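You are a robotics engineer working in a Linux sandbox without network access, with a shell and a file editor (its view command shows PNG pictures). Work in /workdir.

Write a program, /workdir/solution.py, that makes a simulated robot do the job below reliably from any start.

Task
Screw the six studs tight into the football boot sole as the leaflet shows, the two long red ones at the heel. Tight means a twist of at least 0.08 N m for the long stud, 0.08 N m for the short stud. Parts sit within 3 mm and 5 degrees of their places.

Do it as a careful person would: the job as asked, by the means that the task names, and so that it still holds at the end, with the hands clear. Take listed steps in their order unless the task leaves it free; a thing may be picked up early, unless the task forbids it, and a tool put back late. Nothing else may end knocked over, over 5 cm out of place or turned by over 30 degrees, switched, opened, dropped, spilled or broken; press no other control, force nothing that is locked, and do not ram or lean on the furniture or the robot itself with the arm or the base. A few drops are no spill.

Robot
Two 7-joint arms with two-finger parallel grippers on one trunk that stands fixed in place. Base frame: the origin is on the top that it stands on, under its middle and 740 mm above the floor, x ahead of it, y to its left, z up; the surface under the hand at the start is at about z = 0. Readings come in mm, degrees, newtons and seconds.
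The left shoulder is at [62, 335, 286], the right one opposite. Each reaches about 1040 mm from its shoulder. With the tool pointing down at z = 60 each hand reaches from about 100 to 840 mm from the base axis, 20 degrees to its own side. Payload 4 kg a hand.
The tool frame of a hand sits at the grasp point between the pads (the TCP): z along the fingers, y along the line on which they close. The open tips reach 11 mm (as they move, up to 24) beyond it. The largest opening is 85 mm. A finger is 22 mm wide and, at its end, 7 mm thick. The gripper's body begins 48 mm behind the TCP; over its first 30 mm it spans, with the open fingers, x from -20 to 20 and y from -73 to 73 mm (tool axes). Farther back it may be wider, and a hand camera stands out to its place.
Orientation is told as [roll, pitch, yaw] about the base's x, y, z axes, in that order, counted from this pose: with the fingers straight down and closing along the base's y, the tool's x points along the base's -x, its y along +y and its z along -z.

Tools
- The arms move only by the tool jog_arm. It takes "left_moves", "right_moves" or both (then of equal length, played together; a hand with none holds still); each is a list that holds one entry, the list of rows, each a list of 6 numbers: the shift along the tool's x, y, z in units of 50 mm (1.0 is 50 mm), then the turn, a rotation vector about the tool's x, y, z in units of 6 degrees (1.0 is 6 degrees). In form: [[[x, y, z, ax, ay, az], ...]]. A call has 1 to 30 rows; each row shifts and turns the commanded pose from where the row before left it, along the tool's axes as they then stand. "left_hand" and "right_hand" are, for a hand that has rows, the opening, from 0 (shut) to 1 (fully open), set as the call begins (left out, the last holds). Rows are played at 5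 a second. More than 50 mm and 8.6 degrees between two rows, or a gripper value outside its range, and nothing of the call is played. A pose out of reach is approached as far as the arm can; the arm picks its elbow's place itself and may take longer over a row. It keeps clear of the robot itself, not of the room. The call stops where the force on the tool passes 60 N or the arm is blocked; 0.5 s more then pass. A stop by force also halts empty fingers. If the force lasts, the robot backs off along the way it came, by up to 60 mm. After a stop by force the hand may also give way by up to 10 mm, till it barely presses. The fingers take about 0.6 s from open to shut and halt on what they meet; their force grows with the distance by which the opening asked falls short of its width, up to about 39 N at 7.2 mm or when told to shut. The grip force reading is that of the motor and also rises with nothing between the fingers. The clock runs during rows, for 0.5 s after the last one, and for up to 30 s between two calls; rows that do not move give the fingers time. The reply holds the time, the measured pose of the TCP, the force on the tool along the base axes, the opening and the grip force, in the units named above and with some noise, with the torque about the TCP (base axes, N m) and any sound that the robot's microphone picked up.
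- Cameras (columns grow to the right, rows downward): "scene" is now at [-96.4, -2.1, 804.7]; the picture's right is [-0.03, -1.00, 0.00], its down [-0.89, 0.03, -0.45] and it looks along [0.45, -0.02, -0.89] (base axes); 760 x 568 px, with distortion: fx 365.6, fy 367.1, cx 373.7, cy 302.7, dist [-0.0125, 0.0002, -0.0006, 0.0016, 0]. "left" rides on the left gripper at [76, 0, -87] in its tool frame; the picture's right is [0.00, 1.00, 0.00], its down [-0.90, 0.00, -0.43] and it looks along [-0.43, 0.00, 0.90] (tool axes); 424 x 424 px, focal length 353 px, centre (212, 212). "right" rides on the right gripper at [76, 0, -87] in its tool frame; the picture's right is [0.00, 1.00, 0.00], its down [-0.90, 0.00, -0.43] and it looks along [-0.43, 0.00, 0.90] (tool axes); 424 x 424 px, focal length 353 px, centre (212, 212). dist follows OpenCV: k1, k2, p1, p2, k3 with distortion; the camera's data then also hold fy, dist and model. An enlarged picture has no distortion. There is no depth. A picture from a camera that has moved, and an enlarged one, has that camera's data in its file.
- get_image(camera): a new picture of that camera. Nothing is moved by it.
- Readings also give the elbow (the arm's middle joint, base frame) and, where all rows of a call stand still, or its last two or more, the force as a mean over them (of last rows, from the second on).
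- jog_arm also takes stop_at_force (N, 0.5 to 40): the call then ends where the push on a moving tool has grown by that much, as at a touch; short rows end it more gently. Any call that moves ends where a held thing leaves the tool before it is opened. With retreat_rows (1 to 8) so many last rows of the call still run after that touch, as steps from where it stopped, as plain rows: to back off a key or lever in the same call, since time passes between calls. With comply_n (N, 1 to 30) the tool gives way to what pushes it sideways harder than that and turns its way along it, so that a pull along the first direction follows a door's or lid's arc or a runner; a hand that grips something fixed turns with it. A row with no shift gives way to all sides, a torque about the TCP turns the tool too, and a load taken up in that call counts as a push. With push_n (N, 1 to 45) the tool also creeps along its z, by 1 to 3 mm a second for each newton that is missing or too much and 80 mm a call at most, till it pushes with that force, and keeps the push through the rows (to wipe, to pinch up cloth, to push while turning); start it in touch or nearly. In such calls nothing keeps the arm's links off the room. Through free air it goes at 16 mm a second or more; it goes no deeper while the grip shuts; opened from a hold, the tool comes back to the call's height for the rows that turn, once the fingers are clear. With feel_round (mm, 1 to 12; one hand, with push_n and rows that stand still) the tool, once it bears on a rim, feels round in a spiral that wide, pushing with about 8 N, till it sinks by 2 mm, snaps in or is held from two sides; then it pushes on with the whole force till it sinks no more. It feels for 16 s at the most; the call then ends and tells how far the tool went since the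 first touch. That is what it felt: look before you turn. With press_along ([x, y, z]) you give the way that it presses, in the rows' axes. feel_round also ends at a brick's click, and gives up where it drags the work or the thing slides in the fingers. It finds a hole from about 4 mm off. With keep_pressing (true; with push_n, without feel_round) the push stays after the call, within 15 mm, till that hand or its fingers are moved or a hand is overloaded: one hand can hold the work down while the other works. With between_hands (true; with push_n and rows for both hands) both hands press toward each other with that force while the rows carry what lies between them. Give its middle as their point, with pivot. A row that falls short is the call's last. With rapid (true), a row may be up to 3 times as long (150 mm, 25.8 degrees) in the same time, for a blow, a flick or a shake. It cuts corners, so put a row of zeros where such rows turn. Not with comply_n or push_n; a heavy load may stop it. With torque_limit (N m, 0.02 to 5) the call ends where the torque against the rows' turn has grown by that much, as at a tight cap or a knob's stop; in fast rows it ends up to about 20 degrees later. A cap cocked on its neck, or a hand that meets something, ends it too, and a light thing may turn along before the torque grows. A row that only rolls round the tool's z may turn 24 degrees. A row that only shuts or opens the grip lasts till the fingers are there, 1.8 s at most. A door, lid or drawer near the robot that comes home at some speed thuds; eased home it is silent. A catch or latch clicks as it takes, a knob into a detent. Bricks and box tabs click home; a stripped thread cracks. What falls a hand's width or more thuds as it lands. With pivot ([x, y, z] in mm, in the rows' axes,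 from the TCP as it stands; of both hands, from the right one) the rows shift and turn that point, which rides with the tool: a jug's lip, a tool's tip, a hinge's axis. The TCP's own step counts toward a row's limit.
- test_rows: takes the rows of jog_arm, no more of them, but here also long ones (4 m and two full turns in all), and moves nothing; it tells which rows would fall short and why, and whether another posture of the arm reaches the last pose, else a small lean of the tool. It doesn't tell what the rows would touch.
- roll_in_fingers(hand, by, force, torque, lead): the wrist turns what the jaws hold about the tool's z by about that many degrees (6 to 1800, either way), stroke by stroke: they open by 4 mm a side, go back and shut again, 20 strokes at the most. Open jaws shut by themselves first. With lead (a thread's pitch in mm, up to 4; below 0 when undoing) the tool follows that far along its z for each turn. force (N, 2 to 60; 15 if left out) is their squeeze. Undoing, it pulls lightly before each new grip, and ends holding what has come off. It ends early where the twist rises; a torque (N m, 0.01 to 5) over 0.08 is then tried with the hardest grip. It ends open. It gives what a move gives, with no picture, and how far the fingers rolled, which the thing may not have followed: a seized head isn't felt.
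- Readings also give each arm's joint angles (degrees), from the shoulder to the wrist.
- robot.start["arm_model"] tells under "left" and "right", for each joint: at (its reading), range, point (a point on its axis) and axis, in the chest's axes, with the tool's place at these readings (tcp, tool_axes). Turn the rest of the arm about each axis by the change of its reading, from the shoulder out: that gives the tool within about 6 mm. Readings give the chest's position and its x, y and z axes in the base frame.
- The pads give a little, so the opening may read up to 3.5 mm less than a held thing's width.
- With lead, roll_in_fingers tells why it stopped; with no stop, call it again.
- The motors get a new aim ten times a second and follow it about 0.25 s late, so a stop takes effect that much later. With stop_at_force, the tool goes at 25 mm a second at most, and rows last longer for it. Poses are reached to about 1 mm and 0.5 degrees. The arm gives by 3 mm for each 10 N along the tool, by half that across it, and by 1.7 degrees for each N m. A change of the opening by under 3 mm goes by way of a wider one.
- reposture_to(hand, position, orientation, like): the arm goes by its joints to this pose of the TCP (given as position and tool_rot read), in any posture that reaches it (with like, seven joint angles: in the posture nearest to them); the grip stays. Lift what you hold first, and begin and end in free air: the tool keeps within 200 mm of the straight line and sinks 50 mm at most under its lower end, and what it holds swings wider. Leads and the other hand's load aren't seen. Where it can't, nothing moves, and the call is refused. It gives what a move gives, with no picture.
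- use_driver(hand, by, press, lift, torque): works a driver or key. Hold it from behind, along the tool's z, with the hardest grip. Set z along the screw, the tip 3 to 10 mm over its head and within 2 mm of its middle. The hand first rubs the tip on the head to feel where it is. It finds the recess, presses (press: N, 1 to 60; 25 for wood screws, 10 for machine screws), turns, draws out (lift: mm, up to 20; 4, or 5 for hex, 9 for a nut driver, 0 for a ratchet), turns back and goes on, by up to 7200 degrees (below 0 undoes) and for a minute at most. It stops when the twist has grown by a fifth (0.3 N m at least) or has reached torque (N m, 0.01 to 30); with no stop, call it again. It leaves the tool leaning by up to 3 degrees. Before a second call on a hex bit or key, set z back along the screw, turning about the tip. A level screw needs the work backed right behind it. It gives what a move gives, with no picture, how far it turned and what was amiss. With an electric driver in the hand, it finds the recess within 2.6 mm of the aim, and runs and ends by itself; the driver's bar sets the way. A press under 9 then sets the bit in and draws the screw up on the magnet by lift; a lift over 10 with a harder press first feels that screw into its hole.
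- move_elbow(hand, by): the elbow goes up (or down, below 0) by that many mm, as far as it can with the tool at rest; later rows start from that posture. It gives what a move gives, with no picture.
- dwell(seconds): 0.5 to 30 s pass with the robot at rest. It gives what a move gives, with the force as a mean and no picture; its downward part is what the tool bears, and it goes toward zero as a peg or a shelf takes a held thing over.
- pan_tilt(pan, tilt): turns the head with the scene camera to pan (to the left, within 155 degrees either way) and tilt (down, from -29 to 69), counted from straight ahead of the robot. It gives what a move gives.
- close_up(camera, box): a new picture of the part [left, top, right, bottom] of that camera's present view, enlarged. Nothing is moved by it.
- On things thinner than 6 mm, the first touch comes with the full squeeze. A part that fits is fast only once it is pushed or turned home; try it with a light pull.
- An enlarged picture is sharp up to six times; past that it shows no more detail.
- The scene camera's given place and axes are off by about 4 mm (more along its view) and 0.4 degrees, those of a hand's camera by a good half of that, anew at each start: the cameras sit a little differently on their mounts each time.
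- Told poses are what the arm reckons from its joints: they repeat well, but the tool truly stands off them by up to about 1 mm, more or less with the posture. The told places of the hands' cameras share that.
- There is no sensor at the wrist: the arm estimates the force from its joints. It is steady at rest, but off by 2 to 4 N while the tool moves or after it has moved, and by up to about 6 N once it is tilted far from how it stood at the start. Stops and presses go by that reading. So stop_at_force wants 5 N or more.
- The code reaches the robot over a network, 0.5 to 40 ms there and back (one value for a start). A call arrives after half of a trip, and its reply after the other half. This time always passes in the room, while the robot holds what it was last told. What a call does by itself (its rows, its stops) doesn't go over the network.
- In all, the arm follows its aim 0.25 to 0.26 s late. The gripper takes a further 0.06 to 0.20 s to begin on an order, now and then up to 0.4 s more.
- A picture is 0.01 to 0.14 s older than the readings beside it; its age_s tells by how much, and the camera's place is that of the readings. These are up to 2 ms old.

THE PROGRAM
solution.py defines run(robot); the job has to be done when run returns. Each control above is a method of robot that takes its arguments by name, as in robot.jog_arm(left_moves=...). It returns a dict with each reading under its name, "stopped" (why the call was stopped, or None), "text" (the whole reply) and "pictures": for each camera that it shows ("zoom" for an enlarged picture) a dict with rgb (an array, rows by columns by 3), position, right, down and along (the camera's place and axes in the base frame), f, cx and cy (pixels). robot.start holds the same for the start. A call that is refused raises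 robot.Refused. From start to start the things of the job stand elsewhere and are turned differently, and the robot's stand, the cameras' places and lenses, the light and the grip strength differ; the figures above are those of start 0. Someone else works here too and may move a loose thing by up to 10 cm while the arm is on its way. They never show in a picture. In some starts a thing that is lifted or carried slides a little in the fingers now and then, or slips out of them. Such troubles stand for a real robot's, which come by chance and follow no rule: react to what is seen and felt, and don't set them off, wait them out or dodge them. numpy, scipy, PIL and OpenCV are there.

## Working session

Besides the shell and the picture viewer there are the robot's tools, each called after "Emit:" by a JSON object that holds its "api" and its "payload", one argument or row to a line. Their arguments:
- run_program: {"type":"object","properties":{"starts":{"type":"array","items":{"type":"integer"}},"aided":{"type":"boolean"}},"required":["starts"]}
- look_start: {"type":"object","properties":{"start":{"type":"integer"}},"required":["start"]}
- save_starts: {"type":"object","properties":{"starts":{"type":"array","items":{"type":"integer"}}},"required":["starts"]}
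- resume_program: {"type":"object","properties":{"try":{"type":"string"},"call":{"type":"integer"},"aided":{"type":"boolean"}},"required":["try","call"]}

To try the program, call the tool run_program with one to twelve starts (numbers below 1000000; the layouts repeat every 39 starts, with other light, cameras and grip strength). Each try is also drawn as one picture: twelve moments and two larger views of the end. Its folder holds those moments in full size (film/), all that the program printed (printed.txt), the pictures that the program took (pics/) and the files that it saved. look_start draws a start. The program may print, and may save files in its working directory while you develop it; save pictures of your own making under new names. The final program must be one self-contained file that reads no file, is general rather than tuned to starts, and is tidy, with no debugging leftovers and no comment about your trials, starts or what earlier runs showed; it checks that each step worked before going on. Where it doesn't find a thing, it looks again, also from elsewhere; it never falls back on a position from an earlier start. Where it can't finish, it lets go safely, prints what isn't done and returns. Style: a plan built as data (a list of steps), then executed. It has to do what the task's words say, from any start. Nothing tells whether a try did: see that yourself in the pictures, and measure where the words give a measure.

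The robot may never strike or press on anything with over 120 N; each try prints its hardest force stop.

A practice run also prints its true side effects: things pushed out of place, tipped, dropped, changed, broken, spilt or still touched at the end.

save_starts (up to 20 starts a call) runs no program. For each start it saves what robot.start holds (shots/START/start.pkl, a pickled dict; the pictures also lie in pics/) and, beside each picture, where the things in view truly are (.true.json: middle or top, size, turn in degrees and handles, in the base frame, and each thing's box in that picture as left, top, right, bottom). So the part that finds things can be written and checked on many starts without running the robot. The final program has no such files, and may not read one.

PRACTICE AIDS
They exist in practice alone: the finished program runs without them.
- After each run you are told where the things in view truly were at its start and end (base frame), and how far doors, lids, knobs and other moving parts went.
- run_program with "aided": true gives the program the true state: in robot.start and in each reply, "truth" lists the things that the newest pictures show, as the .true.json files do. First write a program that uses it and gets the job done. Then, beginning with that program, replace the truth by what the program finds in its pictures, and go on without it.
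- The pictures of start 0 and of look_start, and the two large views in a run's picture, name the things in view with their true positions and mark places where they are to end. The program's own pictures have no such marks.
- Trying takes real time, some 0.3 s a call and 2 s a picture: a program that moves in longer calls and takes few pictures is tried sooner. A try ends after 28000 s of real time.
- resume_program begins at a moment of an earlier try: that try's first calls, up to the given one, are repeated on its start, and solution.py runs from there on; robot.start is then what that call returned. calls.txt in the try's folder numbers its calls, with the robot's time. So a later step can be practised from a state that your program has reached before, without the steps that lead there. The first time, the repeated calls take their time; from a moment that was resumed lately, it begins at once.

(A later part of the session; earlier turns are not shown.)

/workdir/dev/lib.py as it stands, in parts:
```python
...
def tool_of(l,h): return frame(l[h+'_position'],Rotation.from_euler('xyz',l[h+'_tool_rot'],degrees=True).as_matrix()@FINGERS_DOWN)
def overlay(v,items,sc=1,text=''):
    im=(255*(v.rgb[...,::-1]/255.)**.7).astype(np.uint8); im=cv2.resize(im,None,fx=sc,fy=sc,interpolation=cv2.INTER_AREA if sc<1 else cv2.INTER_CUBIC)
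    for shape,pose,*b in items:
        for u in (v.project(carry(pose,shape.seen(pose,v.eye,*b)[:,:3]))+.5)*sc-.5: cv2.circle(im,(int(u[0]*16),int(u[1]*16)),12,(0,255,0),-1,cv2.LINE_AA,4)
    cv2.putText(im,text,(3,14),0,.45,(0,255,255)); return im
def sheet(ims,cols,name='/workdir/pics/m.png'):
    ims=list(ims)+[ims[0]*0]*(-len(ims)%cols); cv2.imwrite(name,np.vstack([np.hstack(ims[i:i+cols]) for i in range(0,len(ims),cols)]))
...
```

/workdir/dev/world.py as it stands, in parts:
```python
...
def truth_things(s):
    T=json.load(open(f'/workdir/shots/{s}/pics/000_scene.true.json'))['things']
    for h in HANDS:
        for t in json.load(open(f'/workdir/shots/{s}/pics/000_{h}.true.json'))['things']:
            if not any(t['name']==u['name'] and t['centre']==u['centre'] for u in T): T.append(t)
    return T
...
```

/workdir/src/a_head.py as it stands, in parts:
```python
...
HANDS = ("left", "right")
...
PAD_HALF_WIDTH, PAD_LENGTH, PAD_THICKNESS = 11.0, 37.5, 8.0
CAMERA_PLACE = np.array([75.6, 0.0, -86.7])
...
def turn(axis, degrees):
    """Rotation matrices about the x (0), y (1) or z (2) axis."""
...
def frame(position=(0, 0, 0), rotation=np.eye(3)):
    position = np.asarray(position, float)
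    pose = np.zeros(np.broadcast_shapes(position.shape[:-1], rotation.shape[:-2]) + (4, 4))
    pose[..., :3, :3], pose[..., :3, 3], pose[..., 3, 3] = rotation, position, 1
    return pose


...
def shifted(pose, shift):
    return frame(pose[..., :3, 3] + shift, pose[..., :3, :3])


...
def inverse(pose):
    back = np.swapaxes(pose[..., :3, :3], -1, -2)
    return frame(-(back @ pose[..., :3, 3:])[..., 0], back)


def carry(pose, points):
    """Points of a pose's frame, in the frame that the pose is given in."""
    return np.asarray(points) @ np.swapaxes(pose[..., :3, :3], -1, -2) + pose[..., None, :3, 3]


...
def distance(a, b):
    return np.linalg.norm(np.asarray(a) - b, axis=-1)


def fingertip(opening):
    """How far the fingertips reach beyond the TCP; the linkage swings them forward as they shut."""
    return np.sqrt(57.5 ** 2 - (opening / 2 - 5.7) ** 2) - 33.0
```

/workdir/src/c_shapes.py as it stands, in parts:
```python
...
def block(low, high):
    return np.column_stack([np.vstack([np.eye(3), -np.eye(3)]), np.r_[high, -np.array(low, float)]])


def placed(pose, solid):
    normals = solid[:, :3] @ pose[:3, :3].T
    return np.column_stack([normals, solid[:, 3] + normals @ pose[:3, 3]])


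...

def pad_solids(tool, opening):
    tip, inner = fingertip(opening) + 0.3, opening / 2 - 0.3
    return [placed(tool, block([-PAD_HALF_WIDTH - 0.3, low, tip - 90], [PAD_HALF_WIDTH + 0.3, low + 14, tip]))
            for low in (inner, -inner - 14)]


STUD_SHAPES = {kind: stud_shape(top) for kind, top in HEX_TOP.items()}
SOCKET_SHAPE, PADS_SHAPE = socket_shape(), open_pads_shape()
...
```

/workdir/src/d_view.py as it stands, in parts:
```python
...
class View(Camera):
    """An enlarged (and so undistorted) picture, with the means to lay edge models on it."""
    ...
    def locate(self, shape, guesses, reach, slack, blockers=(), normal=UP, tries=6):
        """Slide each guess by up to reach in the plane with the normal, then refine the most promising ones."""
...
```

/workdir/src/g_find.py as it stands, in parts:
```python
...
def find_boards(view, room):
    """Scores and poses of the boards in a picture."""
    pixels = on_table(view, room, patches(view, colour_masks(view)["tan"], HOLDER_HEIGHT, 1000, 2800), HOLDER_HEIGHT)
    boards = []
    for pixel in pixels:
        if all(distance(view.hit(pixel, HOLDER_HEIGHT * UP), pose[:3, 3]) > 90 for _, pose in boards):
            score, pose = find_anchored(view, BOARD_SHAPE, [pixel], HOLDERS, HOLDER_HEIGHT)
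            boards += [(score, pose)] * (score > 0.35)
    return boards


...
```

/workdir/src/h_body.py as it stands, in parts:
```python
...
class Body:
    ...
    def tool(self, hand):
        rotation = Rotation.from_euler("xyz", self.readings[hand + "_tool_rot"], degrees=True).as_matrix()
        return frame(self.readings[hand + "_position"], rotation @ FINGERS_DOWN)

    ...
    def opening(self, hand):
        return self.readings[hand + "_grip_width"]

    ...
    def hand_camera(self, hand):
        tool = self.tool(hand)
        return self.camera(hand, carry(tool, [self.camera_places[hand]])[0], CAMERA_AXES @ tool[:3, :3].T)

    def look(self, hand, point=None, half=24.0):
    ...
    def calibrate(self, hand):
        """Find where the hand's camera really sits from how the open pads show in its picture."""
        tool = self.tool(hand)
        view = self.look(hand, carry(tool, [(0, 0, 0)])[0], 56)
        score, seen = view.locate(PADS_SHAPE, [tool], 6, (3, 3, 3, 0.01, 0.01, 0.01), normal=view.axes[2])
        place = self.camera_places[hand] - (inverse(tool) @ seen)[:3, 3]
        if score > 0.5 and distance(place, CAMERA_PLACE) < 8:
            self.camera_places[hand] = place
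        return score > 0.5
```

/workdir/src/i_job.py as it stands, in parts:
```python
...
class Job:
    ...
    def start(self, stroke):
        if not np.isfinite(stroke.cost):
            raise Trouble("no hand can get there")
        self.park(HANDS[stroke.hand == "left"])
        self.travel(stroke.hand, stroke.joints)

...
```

```bash
cd /workdir && f(){ grep -v '^$' $1 | sed -E -e 's/(left|right) joints allow a turn.*//' ; }; f runs/013_start5/log.txt | tail -n +230 | grep -E '>>|!!|view|roll|load|planned|Error' | cut -c1-200 | head -70; python3 - <<'E'
import pickle
d=pickle.load(open('/workdir/shots/0/start.pkl','rb'))
print(d['arm_model']['left']['range']); print(d.keys())
E
```

```text
  596.9    view 38 short 0.62 [220.95 130.93  63.17] tilt 0.1 az -25 x -12.0 d [-0.09  0.23  2.67] 0.1s
  666.0    roll r [221.3 129.5  89.8] tilt 0.2 F [1.2, -0.5, 0.3] w 22.7  fingers rolled: 930.0 strokes: 6
  681.3    view 39 short 0.65 [221.07 130.77  60.79] tilt 0.2 az -85 x 18.6 d [ 0.12 -0.16  0.29] 0.1s
  752.2    roll r [221.1 129.7  86.9] tilt 0.5 F [0.0, -0.3, 0.4] w 22.7  fingers rolled: 920.0 strokes: 6
  766.9    view 40 short 0.65 [221.63 130.94  59.01] tilt 0.1 az -29 x -1.5 d [ 0.56  0.17 -1.49] 0.1s
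  803.2    roll r [220.8 129.7  87.4] tilt 0.5 F [0.3, -1.2, 0.2] w 23.2 the twist at the wrist rose to the torque asked for fingers rolled: 271.0 strokes: 4 stopped: the twist at the wrist rose to th
  811.0    view 41 short 0.62 [221.8  130.63  58.28] tilt 0.1 az 23 x 22.6 d [ 0.17 -0.31 -2.22] 0.1s
  811.0 >> seat short middle
  811.0 >> inspect
  818.2    view 42 boards [(0.72, array([219.9 , 370.67]), np.float64(3.1))]
  818.2    view 42 spots [('short', 264, 411, 19)]
  818.2    view 43 short 0.77 [263.94 411.34  15.15] tilt 0.5 az -82 x 19.8 d  0.4s
  818.2    planned right 1.4 [-1.16 -0.   28.82] slant 15.0 spin 30.0
  818.2 >> pick
  825.8    view 44 short 0.75 [264.27 411.48  15.17] tilt 0.6 az 72 x 19.7 d [0.35 0.02 0.67] 0.0s
  833.1    view 45 short 0.51 [264.61 411.44  55.92] tilt 2.0 az -105 x 77.9 d [ 0.66 -0.24 -1.92] 0.1s
  833.1    load [-2.02  0.38 30.59] slant 12.9 side 0.0
  833.1 >> set_in middle 2
  842.6    view 46 short 0.52 [225.32  74.25  90.32] tilt 0.4 az -36 x 160.1 d [-0.31 -0.22 -0.02] 0.1s
  842.6    load [-1.8   0.08 30.66] slant 12.6 side -0.1
  842.6    view 47 socket 0.74 [225.15  74.6   56.36] tilt 0.0 az 161 x 0.0 d [-0.97 -0.6  -1.64] 0.0s
  852.8    view 48 short 0.69 [224.97  75.49  63.29] tilt 0.1 az -10 x 6.5 d [0.06 0.82 2.79] 0.1s
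  852.8 >> tighten short middle
  857.5    view 49 short 0.63 [224.48  74.43  63.11] tilt 0.2 az 73 x 6.3 d [-0.5  -1.06  2.61] 0.1s
  926.5    roll r [225.5  74.9  90. ] tilt 0.5 F [0.4, -0.3, -1.5] w 22.7  fingers rolled: 940.0 strokes: 6
  942.8    view 50 short 0.60 [224.41  74.3   61.08] tilt 0.3 az 61 x 26.0 d [-0.07 -0.13  0.58] 0.1s
 1013.3    roll r [225.3  74.2  88.2] tilt 0.9 F [0.9, -1.6, -0.2] w 22.7  fingers rolled: 950.0 strokes: 6
 1030.1    view 51 short 0.63 [224.41  73.79  58.78] tilt 0.2 az 113 x 35.5 d [ 0.01 -0.51 -1.72] 0.1s
 1074.0    roll r [225.9  75.   86. ] tilt 0.1 F [0.6, -2.2, -1.2] w 22.7 the twist at the wrist rose to the torque asked for fingers rolled: 287.0 strokes: 6 stopped: the twist at the wrist rose to t
 1085.6    view 52 short 0.64 [224.48  73.75  58.58] tilt 0.2 az 105 x 39.9 d [ 0.07 -0.03 -1.91] 0.1s
 1085.6 >> seat short toe
 1085.6 >> inspect
    JOB[0]=self; log('>>',name,*[x for x in a if isinstance(x,str)]); return old(self,*a,**k)
    self.inspect(cheapest(self.planner.viewpoint(hand, place, 250) for hand in HANDS), place, 55)
    JOB[0]=self; log('>>',name,*[x for x in a if isinstance(x,str)]); return old(self,*a,**k)
    self.note_boards(view)
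    for _, pose in find_boards(view, self.room):
TypeError: can't multiply sequence by non-int of type 'numpy.bool'
[[-175.0, 175.0], [-126.0, 126.0], [-175.0, 175.0], [2.0, 145.0], [-175.0, 175.0], [-117.0, 117.0], [-175.0, 175.0]]
dict_keys(['stopped', 'text', 't', 'left_position', 'left_tool_rot', 'left_wrist_force', 'left_ft_torque', 'left_grip_width', 'left_grip_force', 'left_joint angles', 'left_elbow', 'right_position', 'right_tool_rot', 'right_wrist_force', 'right_ft_torque', 'right_grip_width', 'right_grip_force', 'right_joint angles', 'right_elbow', 'chest position', 'chest axes', 'head pan, tilt', 'pictures', 'arm_model'])
```

```bash
cd /workdir && cat >> dev/lib.py <<'E'
def stream(path):
    out=[]
    with open(path,'rb') as f:
        while True:
            try: out.append(pickle.load(f))
            except EOFError: return out
def load_run(d):
    V={v['n']:v for v in stream(f'/workdir/runs/{d}/views.pkl')}
    try: F=stream(f'/workdir/runs/{d}/fits.pkl')
    except FileNotFoundError: F=[]
    return V,F
def mkview(v):
    p=dict(v['pic']); p['rgb']=cv2.imdecode(p['rgb'],1); return View(p,v['eye'])
def shape_of(name): return dict(STUD_SHAPES,socket=SOCKET_SHAPE,pads=PADS_SHAPE)[name]
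E
cat > dev/show.py <<'E'
exec(open('/workdir/dev/lib.py').read())
# usage: show.py cols size run:n,n,n ...
cols,size=int(sys.argv[1]),int(sys.argv[2]); ims=[]
for a in sys.argv[3:]:
    d,ns=a.split(':'); V,F=load_run(d)
    for n in ns.split(','):
        raw=n.endswith('r'); n=int(n.rstrip('r'))
        v=mkview(V[n]); fs=[f for f in F if f[0]==n]
        items=[(shape_of(f[1]),f[3],f[5][2] if len(f[5])>2 else ()) for f in fs if not raw]
        im=overlay(v,items,size/v.rgb.shape[1],f'{d[4:]} {n} '+' '.join(f'{f[2]:.2f}' for f in fs))
        o=np.zeros((size,size,3),np.uint8); o[:im.shape[0]]=im[:size]; ims.append(o)
sheet(ims,cols)
E
python3 dev/show.py 3 424 013_start8:2,3,4,5 013_start5:2 013_start0:25
```

```text
(no output)
```

View /workdir/pics/m.png

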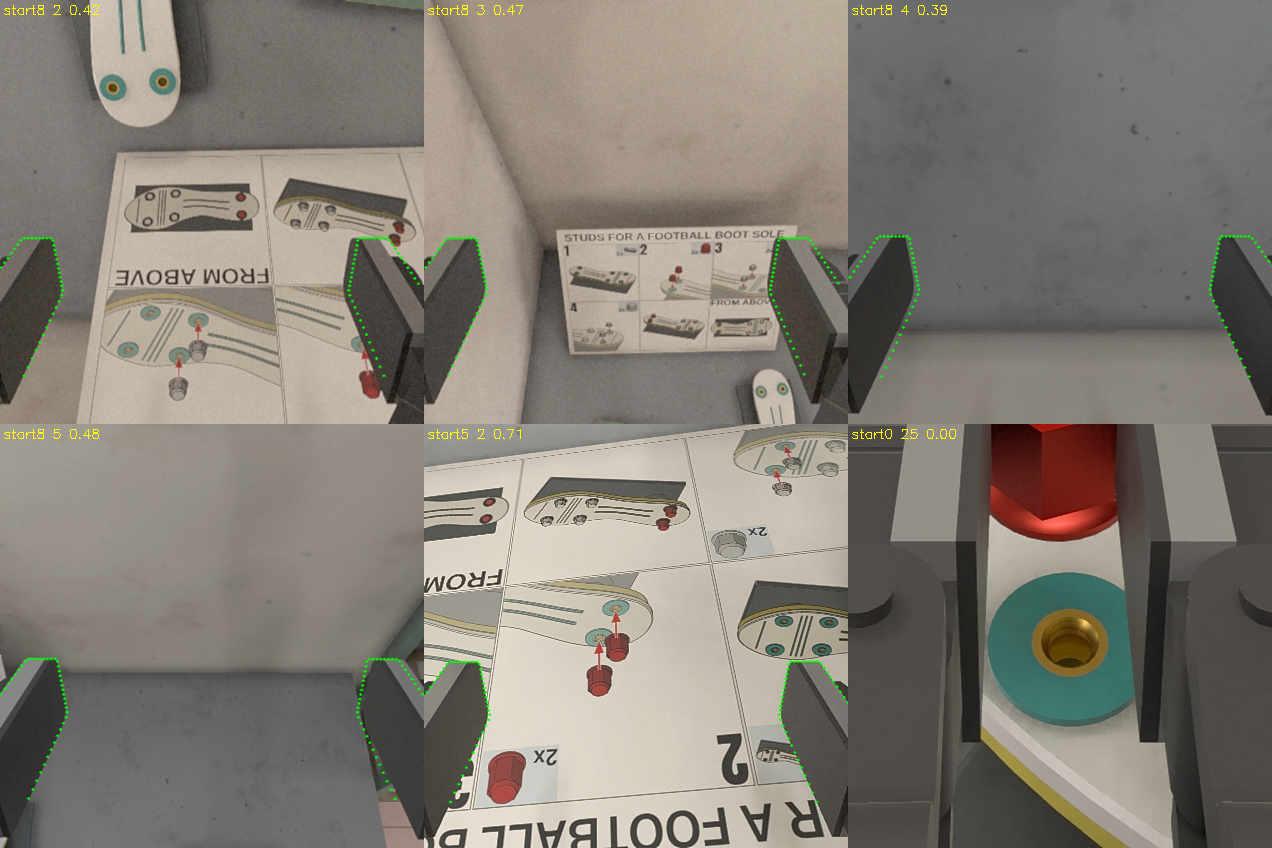

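```bash
cd /workdir && cat > /tmp/t.py <<'E'
exec(open('/workdir/dev/world.py').read())
for s in range(39):
    T=truth_things(s); so=[t for t in T if t['name']=='boot sole']
    print(s,[ (round(t['centre'][0]),round(t['centre'][1]),round(t['yaw'])) for t in so],' '.join(f"{t['name'][0]}{round(t['tilt'] or 0)}" for t in T if t['name'].endswith('stud')))
E
python3 /tmp/t.py
cat > /tmp/c.py <<'E'
exec(open('/workdir/dev/lib.py').read())
import os
out=[]
for s in sorted(int(x) for x in os.listdir('shots')):
    d=pickle.load(open(f'shots/{s}/start.pkl','rb'))
    for h in HANDS:
        p=d['pictures'][h]; tool=tool_of(d,h)
        if 'dist' in p:
            p=dict(p);K=np.array([[p['f'],0,p['cx']-.5],[0,p.get('fy',p['f']),p['cy']-.5],[0,0,1]]); N=K.copy(); N[1,1]=N[0,0]
            p['rgb']=cv2.undistort(p['rgb'],K,np.array(p['dist'],float),None,N)
        v=View(p,carry(tool,[CAMERA_PLACE])[0])
        gs=[shifted(tool,v.axes[2]*k) for k in np.arange(-10,10.1,2)]
        sc,seen=v.locate(PADS_SHAPE,gs,8,(3,3,3,.01,.01,.01),normal=v.axes[2])
        out.append((s,h[0],round(sc,2),*((seen[:3,3]-tool[:3,3])@v.axes.T).round(1),round(p['f']),'dist' in p))
A=np.array([o[2:6] for o in out]); print(A.mean(0),A.std(0),np.abs(A).max(0)); print([tuple(map(str,o)) for o in out if o[2]<.6]); print(sorted(set(o[6:] for o in out)))
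E
python3 /tmp/c.py
```

```text
0 [(306, 57, 20)] l98 l0 s0 s0 s0 s0
1 [(243, 131, 166)] l98 l0 s102 s0 s0 s0
2 [(205, 116, -73)] l0 l98 s0 s0 s0 s0
3 [(280, 159, 83)] l0 s0 s0 s0 s0
4 [(232, 112, 157)] l0 s0 s0 s0
5 [(258, 100, -175)] l0 l0 s0 s0 s0 s0
6 [(238, 120, -103)] l0 s0 s102 s51 s0
7 [(205, 194, 90)] l0 l0 s0 s0 s0
8 [(344, 66, -173)] l0 l0 s0 s0 s0 s0
9 [(272, 96, -7)] l0 l98 s0 s0 s0 s0
10 [(349, 136, -146)] l0 l0 s0 s0 s0 s0
11 [(247, 77, 158)] l98 s102 s102 s0 s0
12 [(355, 62, -14)] l0 l0 s0 s0 s102 s44
13 [(271, 127, -107)] l98 l0 s0 s0 s0 s0
14 [(270, 139, -81)] l0 s102 s0 s0 s0
15 [(243, -40, 14)] l0 l0 s0 s180 s0 s0
16 [(255, 138, -113)] l0 l0 s102 s0 s0 s0
17 [(312, 85, 56)] l0 s0 s0 s0 s0
18 [(260, 172, 153)] l0 s102 s0 s0 s0
19 [(233, 115, -86)] l0 s0 s0 s0 s0
20 [(300, 167, 32)] l98 s0 s0 s0 s102
21 [(225, 120, 50)] l0 l99 s0 s0 s0 s0
22 [(257, 51, 47)] l0 s0 s0 s180 s0
23 [(239, 210, 111)] l0 l0 s0 s0 s180 s102
24 [(329, 138, 75)] l94 l0 s0 s102 s0 s102
25 [(327, 153, -60)] l98 s0 s0 s0 s0
26 [(227, 131, 109)] l0 l0 s0 s0 s102 s102
27 [(299, 73, 178)] l0 l0 s0 s0 s0 s102
28 [(280, 112, -11)] l98 l0 s0 s0 s0 s0
29 [(263, 108, -38)] l0 s0 s0 s102
30 [(311, 75, -25)] l0 l98 s0 s0 s0 s0
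31 [(283, 124, 123)] l0 l0 s102 s102 s0 s0
32 [(252, 104, 159)] l0 l0 s0 s102 s0 s102
33 [(344, 155, -73)] l0 l180 s102 s0 s0
34 [(288, 30, -151)] l0 l0 s0 s0 s0 s44
35 [(220, 82, -102)] l0 l0 s0 s0 s0 s0
36 [(317, 122, 10)] l98 l0 s0 s0 s102 s0
37 [(200, -33, 74)] l0 l0 s102 s43 s0
38 [(244, 160, -81)] l0 l98 s0 s0 s102 s0
[0.79 0.12 1.04 0.53] [0.04 1.44 1.36 2.5 ] [0.87 3.3  3.8  7.2 ]
[]
[(353, False)]
```

```bash
cd /workdir && ls runs/013_start5/film runs/010_start7/ runs/010_start7/pics | head -50; python3 -c "
import cv2,glob
for f in sorted(glob.glob('runs/013_start5/film/*'))[-3:]: print(f,cv2.imread(f).shape)
"
```

```text
runs/010_start7/:
calls.txt
film
film.png
pics
printed.txt
scene.pkl
solution.py

runs/010_start7/pics:
000_left.json
000_left.png
000_right.json
000_right.png
000_scene.json
000_scene.png
006_zoom.json
006_zoom.png
007_zoom.json
007_zoom.png
008_zoom.json
008_zoom.png
009_zoom.json
009_zoom.png

runs/013_start5/film:
00_0s.png
01_20s.png
02_40s.png
03_58s.png
04_76s.png
05_166s.png
06_279s.png
07_407s.png
08_525s.png
09_666s.png
10_926s.png
11_1103s.png
runs/013_start5/film/09_666s.png (400, 640, 3)
runs/013_start5/film/10_926s.png (400, 640, 3)
runs/013_start5/film/11_1103s.png (400, 640, 3)
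```

View /workdir/runs/013_start5/film.png

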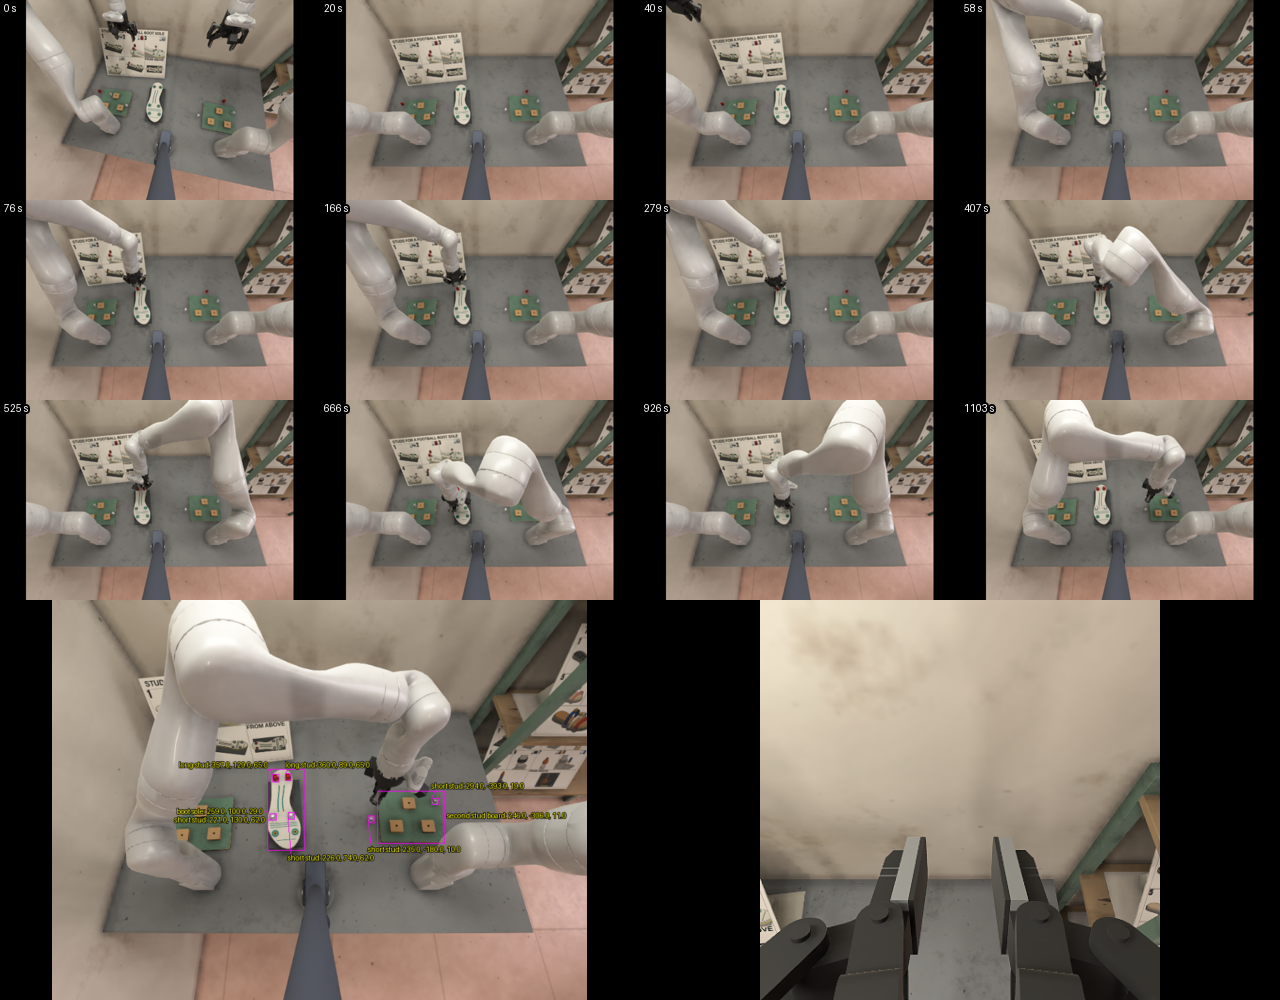

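```bash
cd /workdir && f(){ grep -v '^$' $1 | sed -E -e 's/(left|right) joints allow a turn.*//' ; }; f runs/013_start0/log.txt | tail -n +108 | cut -c1-230 | head -90
```

```text
  299.2    jog_ r [204.2  40.3 129.5] tilt 0.2 F [-1.2, 0.3, -1.3] w 25.7  
  303.1    repo r [478.1 -46.7 474.7] tilt 30.0 F [-0.3, 0.6, -2.7] w 25.7  dq 5 q [37.  5.  3. 78. -0. 67. 63.]
  306.9    repo r [ 376.2 -328.3  809.9] tilt 60.0 F [-0.7, 0.3, -5.9] w 25.7  dq 0 q [  0. -15.  -0.  45.   0.  90.  -0.]
  309.9    repo l [579.8 -40.1 553.8] tilt 44.8 F [0.1, 1.6, -2.1] w 25.9  dq 1 q [32. 16. -1. 58. -7. 61. 13.]
  312.0    repo l [ 338.  -354.3  147.4] tilt 30.1 F [0.1, 1.3, 0.6] w 25.9  dq 1 q [ 64.  48.  -1.  71. -14.  33.  25.]
  313.0    view 20 boards [(0.6, array([ 310.41, -402.37]), np.float64(-1.6))]
  313.0    view 20 spots [('long', 353, -449, 19), ('short', 222, -461, 19)]
  313.0    view 21 long 0.75 [ 352.53 -439.46   19.17] tilt 98.0 az -88 x 15.0 d  0.4s
  313.0    loose [ 352.55 -439.61   18.58] tilt 98.0 az -88 x 15.0
  313.0    direct 4.8 heel 1 0.2s
  313.0    planned right 2.1 [-14.29   0.    25.47] slant 80.0 spin 60.0
  313.0 >> pick
  316.7    repo l [581.  -39.5 552.8] tilt 44.7 F [-1.5, 1.3, -2.7] w 25.9  dq 0 q [32. 16.  0. 58. -7. 61. 13.]
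  318.9    repo l [375.7 329.  809.7] tilt 60.0 F [0.7, 1.2, -4.4] w 25.9  dq 1 q [  1. -15.   0.  45.   0.  90.   0.]
  321.2    repo r [ 520.9 -438.4  450.4] tilt 25.3 F [-0.4, 0.4, -0.3] w 25.7  dq 7 q [-13.   4.   7.  81. -10.  71. -18.]
  323.5    repo r [ 352.6 -461.   131.4] tilt 18.1 F [0.2, -1.0, -0.6] w 25.7  dq 0 q [-38.  24.   0. 116. -18.  52. -38.]
  327.0    jog_ r [ 352.9 -461.    66.5] tilt 18.0 F [0.4, 0.1, -0.3] w 25.7  
  327.0    view 22 long 0.81 [ 351.97 -439.64   18.45] tilt 98.5 az -88 x 16.2 d [-0.58 -0.03 -0.13] 0.0s
  328.1    jog_ r [ 353.  -461.1   66.5] tilt 18.0 F [0.4, 1.0, -0.7] w 25.7  
  329.9    jog_ r [ 352.1 -462.    46.3] tilt 18.0 F [-0.6, -2.3, -0.5] w 25.7  
  331.4    jog_ r [ 353.1 -461.2   37.7] tilt 18.0 F [-0.8, -2.0, -0.7] w 25.7  
  332.9    jog_ r [ 352.9 -461.2   39.7] tilt 18.0 F [-1.5, -1.8, 2.3] w 15.1  
  334.4    jog_ r [ 352.3 -461.    81.1] tilt 18.0 F [-0.3, 0.9, -1.5] w 15.1  
  334.4    view 23 long 0.73 [ 350.58 -438.59   59.39] tilt 97.9 az -87 x 10.8 d [-0.84  0.95 -0.55] 0.1s
  334.4    load [-14.65   1.07  27.58] slant 80.0 side -1.0
  334.4 >> set_in heel 1
  336.2    jog_ r [ 352.5 -460.7  131.7] tilt 18.0 F [-0.1, 0.3, -1.0] w 15.1  
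  337.9    repo r [ 451.1 -527.6  165.3] tilt 16.0 F [-1.7, 0.9, -0.1] w 15.1  dq 2 q [-37.  24.   1. 107. -22.  46. -35.]
  341.5    repo r [ 633.9 -516.7  153.3] tilt 38.1 F [-2.4, -0.4, -2.5] w 15.1  dq 7 q [-19.  31.  -1. 111.  26.  -0. -21.]
  345.8    repo r [576.8 -97.1 152.6] tilt 54.8 F [2.3, 1.4, -3.0] w 14.9  dq 2 q [ -2.  39.  -3. 114.  86. -46. -19.]
  348.8    repo r [237.6 -12.8 145. ] tilt 79.9 F [-0.4, 2.1, -3.4] w 14.9  dq 1 q [ 18.  59.  -1. 104. 129. -90. -15.]
  351.1    jog_ r [237.7 -13.3 110. ] tilt 79.9 F [-0.6, 2.4, -3.4] w 14.9  
  351.1    view 24 long 0.72 [217.62   0.96  90.85] tilt 0.8 az 81 x -167.2 d [-0.34 -0.39  0.15] 0.1s
  351.1    load [-14.5    0.55  27.61] slant 80.2 side -0.3
  351.1    view 25 socket 0.00 [218.09   1.83  58.  ] tilt 0.0 az 0 x 0.0 d [0. 0. 0.] 0.0s
  351.1 !! the socket 'heel 1' is not where it was
  351.1 >> recover
  352.5    jog_ l [376.4 328.2 808.7] tilt 60.1 F [0.3, 0.4, -3.1] w 25.9  
  354.1    jog_ r [238.5 -13.4 145.2] tilt 79.9 F [1.7, 2.6, -3.8] w 14.9  
  357.7    repo r [ 343.8 -419.7  148.2] tilt 30.0 F [0.0, 1.5, -2.2] w 14.9  dq 2 q [-46.  19.   2. 129. 140. -49. -41.]
  357.7 >> survey
  358.7    view 27 sole 0.84 [309.27  60.8 ] 20.0
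  358.7    view 28 sole 0.84 [309.32  60.8 ] 20.0
  358.7    view 27 boards [(0.87, array([327.02, 303.53]), np.float64(2.9))]
  358.7    view 28 boards [(0.82, array([ 312.59, -395.51]), np.float64(-1.5)), (0.87, array([326.8 , 303.53]), np.float64(3.0))]
  358.7    view 29 boards [(0.78, array([ 312.63, -395.43]), np.float64(-1.5))]
  358.7    view 27 spots [('short', 190, 211, 10), ('short', 377, 273, 19)]
  358.7    view 28 spots [('short', 191, -281, 10), ('short', 377, 273, 19), ('short', 190, 211, 10)]
  358.7    view 29 spots [('short', 192, -282, 10)]
  358.7 >> seat long heel
  358.7 >> set_in heel 1
  363.7    repo r [243.8  -5.3 145.7] tilt 80.2 F [0.9, 1.1, -3.7] w 0.0  heard: thud dq 0 q [ 13.  63. -14.  96. 138. -87. -25.]
  364.4    jog_ r [243.8  -5.5 145.6] tilt 80.2 F [0.5, 1.8, -4.3] w 0.0 stopped in row 1 (right hand): the held thing left the tool; the commanded pose is now the measured one 
  364.4 !! the right hand was stopped: stopped in row 1 (right hand): the held thing left the tool; the commanded pose is now the measured one
  364.4 >> recover
  365.7    jog_ l [376.4 328.2 808.7] tilt 60.1 F [-1.0, 1.7, -3.7] w 25.9  
  367.2    jog_ r [243.9  -5.5 145.6] tilt 80.2 F [0.4, 1.7, -4.0] w 25.9  
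  370.2    repo r [552.1 192.8 321.1] tilt 65.8 F [0.3, 2.0, -4.6] w 25.9  dq 2 q [ 16.  42. -19.  80. 110. -45. -23.]
  373.1    repo r [661.8 125.4 743. ] tilt 95.9 F [0.6, 2.5, -6.8] w 25.9  dq 2 q [ 15.  21. -30.  65.  85.  -0. -22.]
  376.0    repo r [ 633.6 -261.2  849.5] tilt 85.9 F [-1.6, 0.4, -4.9] w 25.9  dq 6 q [  2.   3. -20.  55.  43.  45. -12.]
  379.0    repo r [ 375.7 -329.3  809.9] tilt 60.1 F [-0.5, -0.7, -4.0] w 25.9  dq 0 q [  0. -15.   0.  45.   0.  90.  -0.]
  379.0 >> survey
  380.0    view 31 sole 0.84 [309.31  60.75] 20.0
  380.0    view 32 sole 0.84 [309.33  60.8 ] 20.0
  380.0    view 31 boards [(0.86, array([327.05, 303.5 ]), np.float64(2.9))]
  380.0    view 32 boards [(0.82, array([ 312.6 , -395.49]), np.float64(-1.5)), (0.87, array([326.76, 303.53]), np.float64(3.1))]
  380.0    view 33 boards [(0.77, array([ 312.63, -395.42]), np.float64(-1.5))]
  380.0    view 31 spots [('long', 230, -61, 10), ('short', 190, 211, 10), ('short', 376, 273, 19)]
  380.0    view 32 spots [('long', 230, -61, 10), ('short', 190, -281, 10), ('short', 190, 211, 10), ('short', 377, 273, 19)]
  380.0    view 33 spots [('long', 230, -61, 10), ('short', 191, -282, 10)]
  380.0 >> seat long heel
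  380.0 >> inspect
  384.5    repo l [477.6  61.  496.3] tilt 30.1 F [0.7, 0.8, -2.5] w 25.9  dq 1 q [32.  4. -1. 75.  0. 71. 27.]
  386.6    repo l [235.4 -50.7 164.9] tilt 0.1 F [1.0, 0.3, 0.3] w 25.9  dq 0 q [ 65.  24.  -0. 104.   0.  51.  55.]
  387.6    view 34 sole 0.36 [305.53  53.94] 19.7
  387.6    view 34 spots [('long', 225, -70, 10)]
  387.6    view 35 long 0.74 [222.93 -75.01   9.23] tilt 98.3 az 65 x 169.3 d  0.4s
  387.6    loose [222.88 -75.09   9.62] tilt 98.3 az 65 x 169.3
  387.6    direct 7.4 heel 1 0.2s
  387.6    planned right 3.5 [-14.58  -0.    24.24] slant 85.0 spin 0.0
  387.6 >> pick
  390.6    repo l [479.8  62.7 497.2] tilt 30.0 F [-0.3, 0.5, -2.0] w 25.9  dq 4 q [35.  5.  4. 74. -1. 71. 28.]
  393.5    repo l [376.1 328.8 809.7] tilt 60.0 F [-0.5, 1.2, -4.2] w 25.9  dq 0 q [  0. -15.   0.  45.   0.  90.   0.]
  395.7    repo r [473.  -97.5 454.1] tilt 23.4 F [-0.6, 0.1, -3.3] w 25.9  dq 7 q [24.  6. -7. 78.  2. 73.  2.]
  397.9    repo r [230.8 -57.4 131.4] tilt 13.3 F [-3.1, -0.3, -0.1] w 25.9  dq 1 q [ 58.  26.  -1. 112.   2.  55.   4.]
  401.7    jog_ r [231.1 -56.9  57.8] tilt 13.3 F [-1.2, -0.4, -0.8] w 25.9  
  401.7    view 36 long 0.87 [224.16 -73.93   9.45] tilt 98.7 az 66 x 170.5 d [ 1.28  1.16 -0.17] 0.0s
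  402.9    jog_ r [232.4 -55.8  57.6] tilt 13.3 F [-1.6, -0.9, -0.9] w 25.9  
  404.6    jog_ r [232.  -55.8  38.5] tilt 13.3 F [-1.8, -0.2, 0.7] w 25.9  
  406.1    jog_ r [233.1 -56.   28.9] tilt 13.3 F [-1.7, 1.0, 1.2] w 25.9  
```

```bash
cd /workdir && f(){ grep -v '^$' $1 | sed -E -e 's/(left|right) joints allow a turn.*//' ; }; f runs/013_start0/log.txt | tail -n +198 | grep -vE 'view .. (boards|sole|spots)' | cut -c1-260 | head -44; grep -i -A3 refus runs/013_start0/calls.txt | cut -c1-400 | head
```

```text
  407.8    jog_ r [233.1 -56.   28.9] tilt 13.3 F [-2.2, 1.0, 1.5] w 16.7  
  409.3    jog_ r [232.9 -56.   71.9] tilt 13.3 F [-1.8, -0.7, 0.1] w 16.7  
  409.3    view 37 long 0.80 [224.36 -74.24  53.23] tilt 101.5 az 65 x 173.0 d [ 0.37 -0.41  0.66] 0.1s
  409.3    load [-15.3    0.01  22.8 ] slant 88.2 side 0.3
  409.3 >> set_in heel 1
  411.1    jog_ r [232.8 -56.4 131.2] tilt 13.3 F [-1.2, -0.3, -2.1] w 16.7  
  416.7    repo r [319.1 304.2 350. ] tilt 62.5 F [0.5, 1.6, -5.8] w 16.5  dq 2 q [ 50.  24. -12. 102.  71. -15.  11.]
  421.4    repo r [241.5  -5.6 158.8] tilt 88.2 F [-0.2, 3.7, -3.3] w 16.5  dq 0 q [ 11.  66. -15.  97. 134. -90. -21.]
  424.4    jog_ r [242.1  -5.2 107. ] tilt 88.2 F [-0.2, 1.8, -3.0] w 16.5  
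  424.4    view 38 long 0.84 [223.24   6.12  90.86] tilt 1.8 az 155 x 179.5 d [ 0.28 -0.16 -0.14] 0.1s
  424.4    load [-15.45   0.02  22.48] slant 90.1 side 0.1
  424.4    view 39 socket 0.00 [222.61   6.57  58.  ] tilt 0.0 az 0 x 0.0 d [0. 0. 0.] 0.0s
  424.4 !! the socket 'heel 1' is not where it was
  424.4 >> recover
  425.8    jog_ l [376.3 328.8 809.7] tilt 60.0 F [-0.4, 1.6, -4.3] w 25.9  
  427.6    jog_ r [241.8  -4.7 158.8] tilt 88.2 F [-0.1, 2.3, -5.1] w 16.5  
  431.0    repo r [ 343.4 -419.9  148.1] tilt 30.1 F [0.3, -0.1, 0.2] w 16.5  dq 2 q [-46.  19.   2. 129. 140. -50. -41.]
  431.0 >> survey
  432.0 >> seat long heel
  432.0    rests [(400, -120), (560, -200), (560, -400)] [0.7 4.6 4.6 4.6 4.6 4.9 5.3 4.8 4.7 1.  6.6 5.5 5.2 4.6 4.7 4.7 4.7 5.5 1.  6.6 5.5 4.6 4.8 4.8 4.7 4.7 5.5] 7.8s
  432.0 >> put_down
  432.0 !! reposture_to was refused: it found no way there; nothing moved
  432.0 >> recover
  442.7    jog_ l [376.3 328.8 809.7] tilt 60.0 F [-0.2, 0.7, -3.9] w 25.9  
  443.6    repo r [ 343.5 -419.6  148. ] tilt 30.0 F [-0.2, -0.3, -0.5] w 16.5  dq 2 q [-46.  19.   2. 129. 140. -50. -41.]
  443.6 >> survey
  444.6 >> seat long heel
  444.6    rests [(400, -120), (560, -200), (560, -400)] [0.7 4.6 4.6 4.6 4.6 4.9 5.3 4.8 4.7 1.  6.6 5.5 5.2 4.6 4.7 4.7 4.7 5.5 1.  6.6 5.5 4.6 4.8 4.8 4.7 4.7 5.5] 8.0s
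  444.6 >> put_down
  444.6 !! reposture_to was refused: it found no way there; nothing moved
```

```bash
cd /workdir && python3 dev/show.py 3 424 013_start5:33,34,34r,46,23,36
```

```text
(no output)
```

View /workdir/pics/m.png

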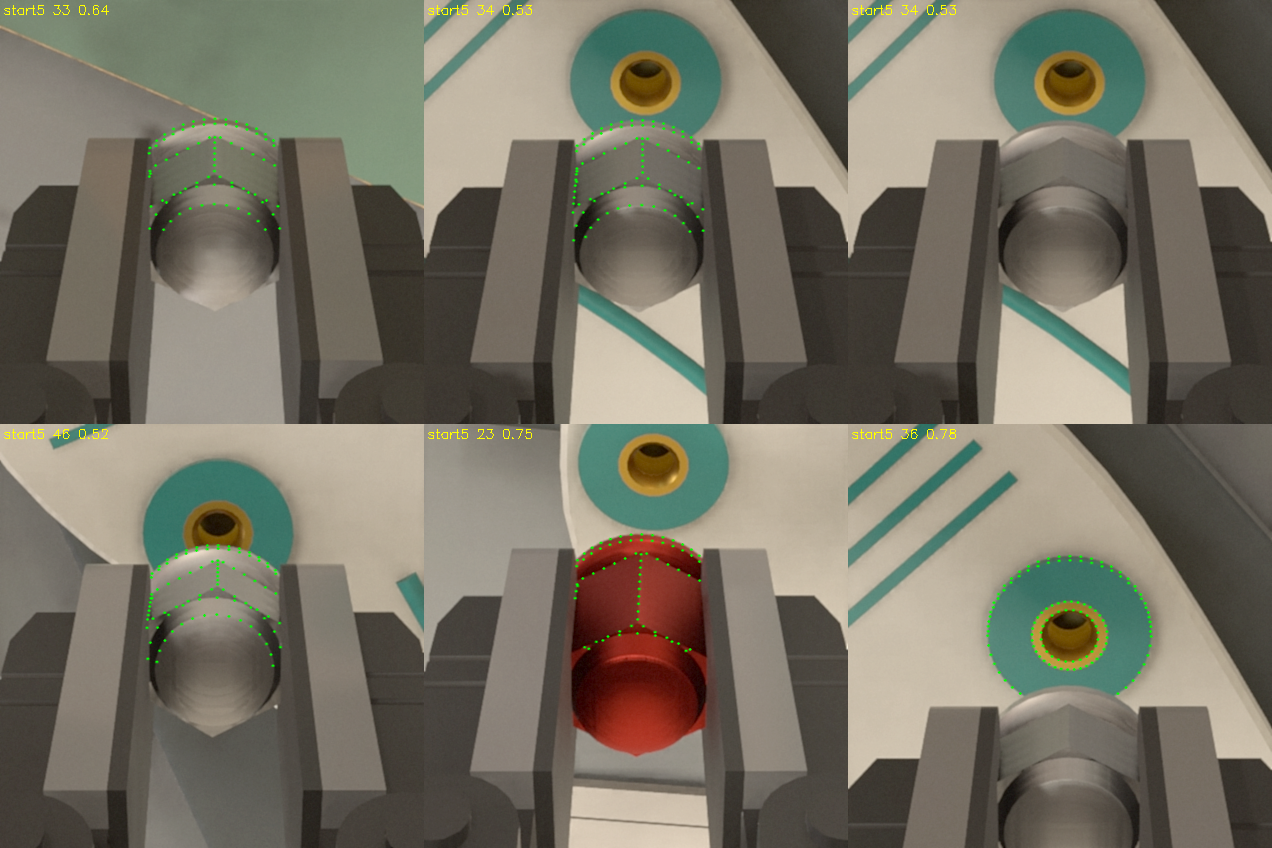

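```bash
cd /workdir && python3 - <<'E'
import re
p='src/c_shapes.py'; s=open(p).read()
a=s.index('def pad_solids'); b=s.index('STUD_SHAPES =')
s=s[:a]+'''def hand_solids(tool, opening):
    """What the hand hides from its own camera: pads, finger links and the gripper's body."""
    tip, inner, half = fingertip(opening) + 0.3, opening / 2 - 0.3, PAD_HALF_WIDTH + 0.3
    finger = [block((-half, inner, -90), (half, inner + 8.8, tip)),
              block((-half - 3, inner + 4, -90), (half + 3, inner + 22, tip - 24)),
              block((-20, inner + 5, -90), (20, 70, tip - 45))]
    return [placed(tool @ frame(rotation=turn(2, side)), solid) for side in (0, 180)
            for solid in finger + [block((-22, 0, -90), (22, 70, -48))]]


'''+s[b:]
open(p,'w').write(s)
p='src/h_body.py'; s=open(p).read()
s=s.replace('''        tool = self.tool(hand)
        return pad_solids(tool, self.opening(hand)) + [placed(tool, block((-22, -70, -90), (22, 70, -10)))]
''','''        return hand_solids(self.tool(hand), self.opening(hand))
''')
a=s.index('        score, seen = view.locate(PADS_SHAPE')
s=s[:a]+'''        guesses = [shifted(tool, depth * view.axes[2]) for depth in range(-10, 11, 2)]
        score, seen = view.locate(PADS_SHAPE, guesses, 8, (3, 3, 3, 0.01, 0.01, 0.01), normal=view.axes[2])
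        if score > 0.6:
            self.camera_places[hand] = self.camera_places[hand] - (inverse(tool) @ seen)[:3, 3]
        return score > 0.6


'''
open(p,'w').write(s)
p='src/g_find.py'; s=open(p).read()
s=s.replace('''            boards += [(score, pose)] * (score > 0.35)
''','''            if score > 0.35:
                boards.append((score, pose))
''')
open(p,'w').write(s)
E
cat > /tmp/r.py <<'E'
exec(open('/workdir/dev/lib.py').read())
ims=[]
for d in ('013_start5','013_start0'):
    V,F=load_run(d)
    for n,name,sc,pose,g0,a,k in F:
        r=V[n]['readings']; v=mkview(V[n])
        h=min(HANDS,key=lambda h:distance(r[h+'_position'],v.eye)); w=r[h+'_grip_width']; T=tool_of(r,h)
        if w<20 and name!='pads':
            B=hand_solids(T,w)
            if name=='socket': s2,p2=v.locate(SOCKET_SHAPE,[g0],16,(3,3,3,.01,.01,.01),B+list(a[2][:6]))
            else:
                p2=pose
                for _ in range(2): s2,p2=v.locate(shape_of(name),[p2],6,(3,3,3,10,10,10),B,v.axes[2])
            G=inverse(T)@p2 if name!='socket' else p2
            print(d,n,name,f'{sc:.2f} {s2:.2f}',((inverse(T) if name!='socket' else np.eye(4))@pose)[:3,3],G[:3,3],np.degrees(np.arctan2(G[0,2],-G[2,2])).round(1))
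            if (d[-1],n) in [('5',33),('5',34),('5',46),('5',23),('0',25),('0',24)]: ims.append(overlay(v,[(shape_of(name),p2,B)],1,str(n)))
sheet(ims,3)
E
python3 /tmp/r.py
```

```text
013_start5 11 long 0.74 0.68 [ 3.51  0.3  30.7 ] [ 4.17  0.4  29.43] -20.2
013_start5 12 long 0.76 0.69 [ 3.15  0.25 31.34] [ 4.24  0.39 29.17] -19.8
013_start5 13 socket 0.91 0.91 [356.74 128.93  57.04] [356.74 128.93  57.04] 180.0
013_start5 22 long 0.67 0.58 [-1.42  0.39 30.24] [ 0.07  0.39 27.59] 0.9
013_start5 23 long 0.75 0.63 [-1.69  0.21 31.41] [ 0.06  0.17 28.23] 0.7
013_start5 24 socket 0.75 0.75 [359.59  88.69  56.82] [359.59  88.69  56.82] -180.0
013_start5 33 short 0.64 0.62 [-0.44  0.21 28.89] [ 0.04  0.2  28.03] 4.7
013_start5 34 short 0.53 0.62 [-1.78 -0.03 31.53] [ 0.13  0.04 28.12] 4.6
013_start5 35 short 0.57 0.62 [-1.71  0.01 31.41] [ 0.14  0.03 28.1 ] 4.7
013_start5 36 socket 0.78 0.78 [220.91 130.18  57.15] [220.91 130.18  57.15] -180.0
013_start5 45 short 0.51 0.52 [-2.02  0.38 30.59] [-0.77  0.5  28.44] 13.4
013_start5 46 short 0.52 0.53 [-1.8   0.08 30.66] [-0.55  0.15 28.49] 13.2
013_start5 47 socket 0.74 0.74 [225.15  74.6   56.36] [225.15  74.6   56.36] -180.0
013_start0 12 long 0.63 0.61 [-3.98  0.1  28.33] [-4.33  0.11 28.89] 15.2
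013_start0 13 long 0.67 0.65 [-4.    0.09 28.93] [-4.15  0.09 29.18] 15.1
013_start0 14 socket 0.80 0.80 [204.68  40.    56.74] [204.68  40.    56.74] -180.0
013_start0 23 long 0.73 0.73 [-14.65   1.07  27.58] [-14.46   1.09  27.19] 80.3
013_start0 24 long 0.72 0.75 [-14.5    0.55  27.61] [-14.63   0.58  27.78] 80.3
013_start0 25 socket 0.00 0.86 [218.09   1.83  58.  ] [218.78   2.15  58.4 ] 180.0
013_start0 37 long 0.80 0.83 [-15.3    0.01  22.8 ] [-15.07   0.05  22.4 ] 88.4
013_start0 38 long 0.84 0.79 [-15.45   0.02  22.48] [-15.33   0.06  22.28] 90.1
013_start0 39 socket 0.00 0.84 [222.61   6.57  58.  ] [219.05   2.19  58.56] 180.0
```

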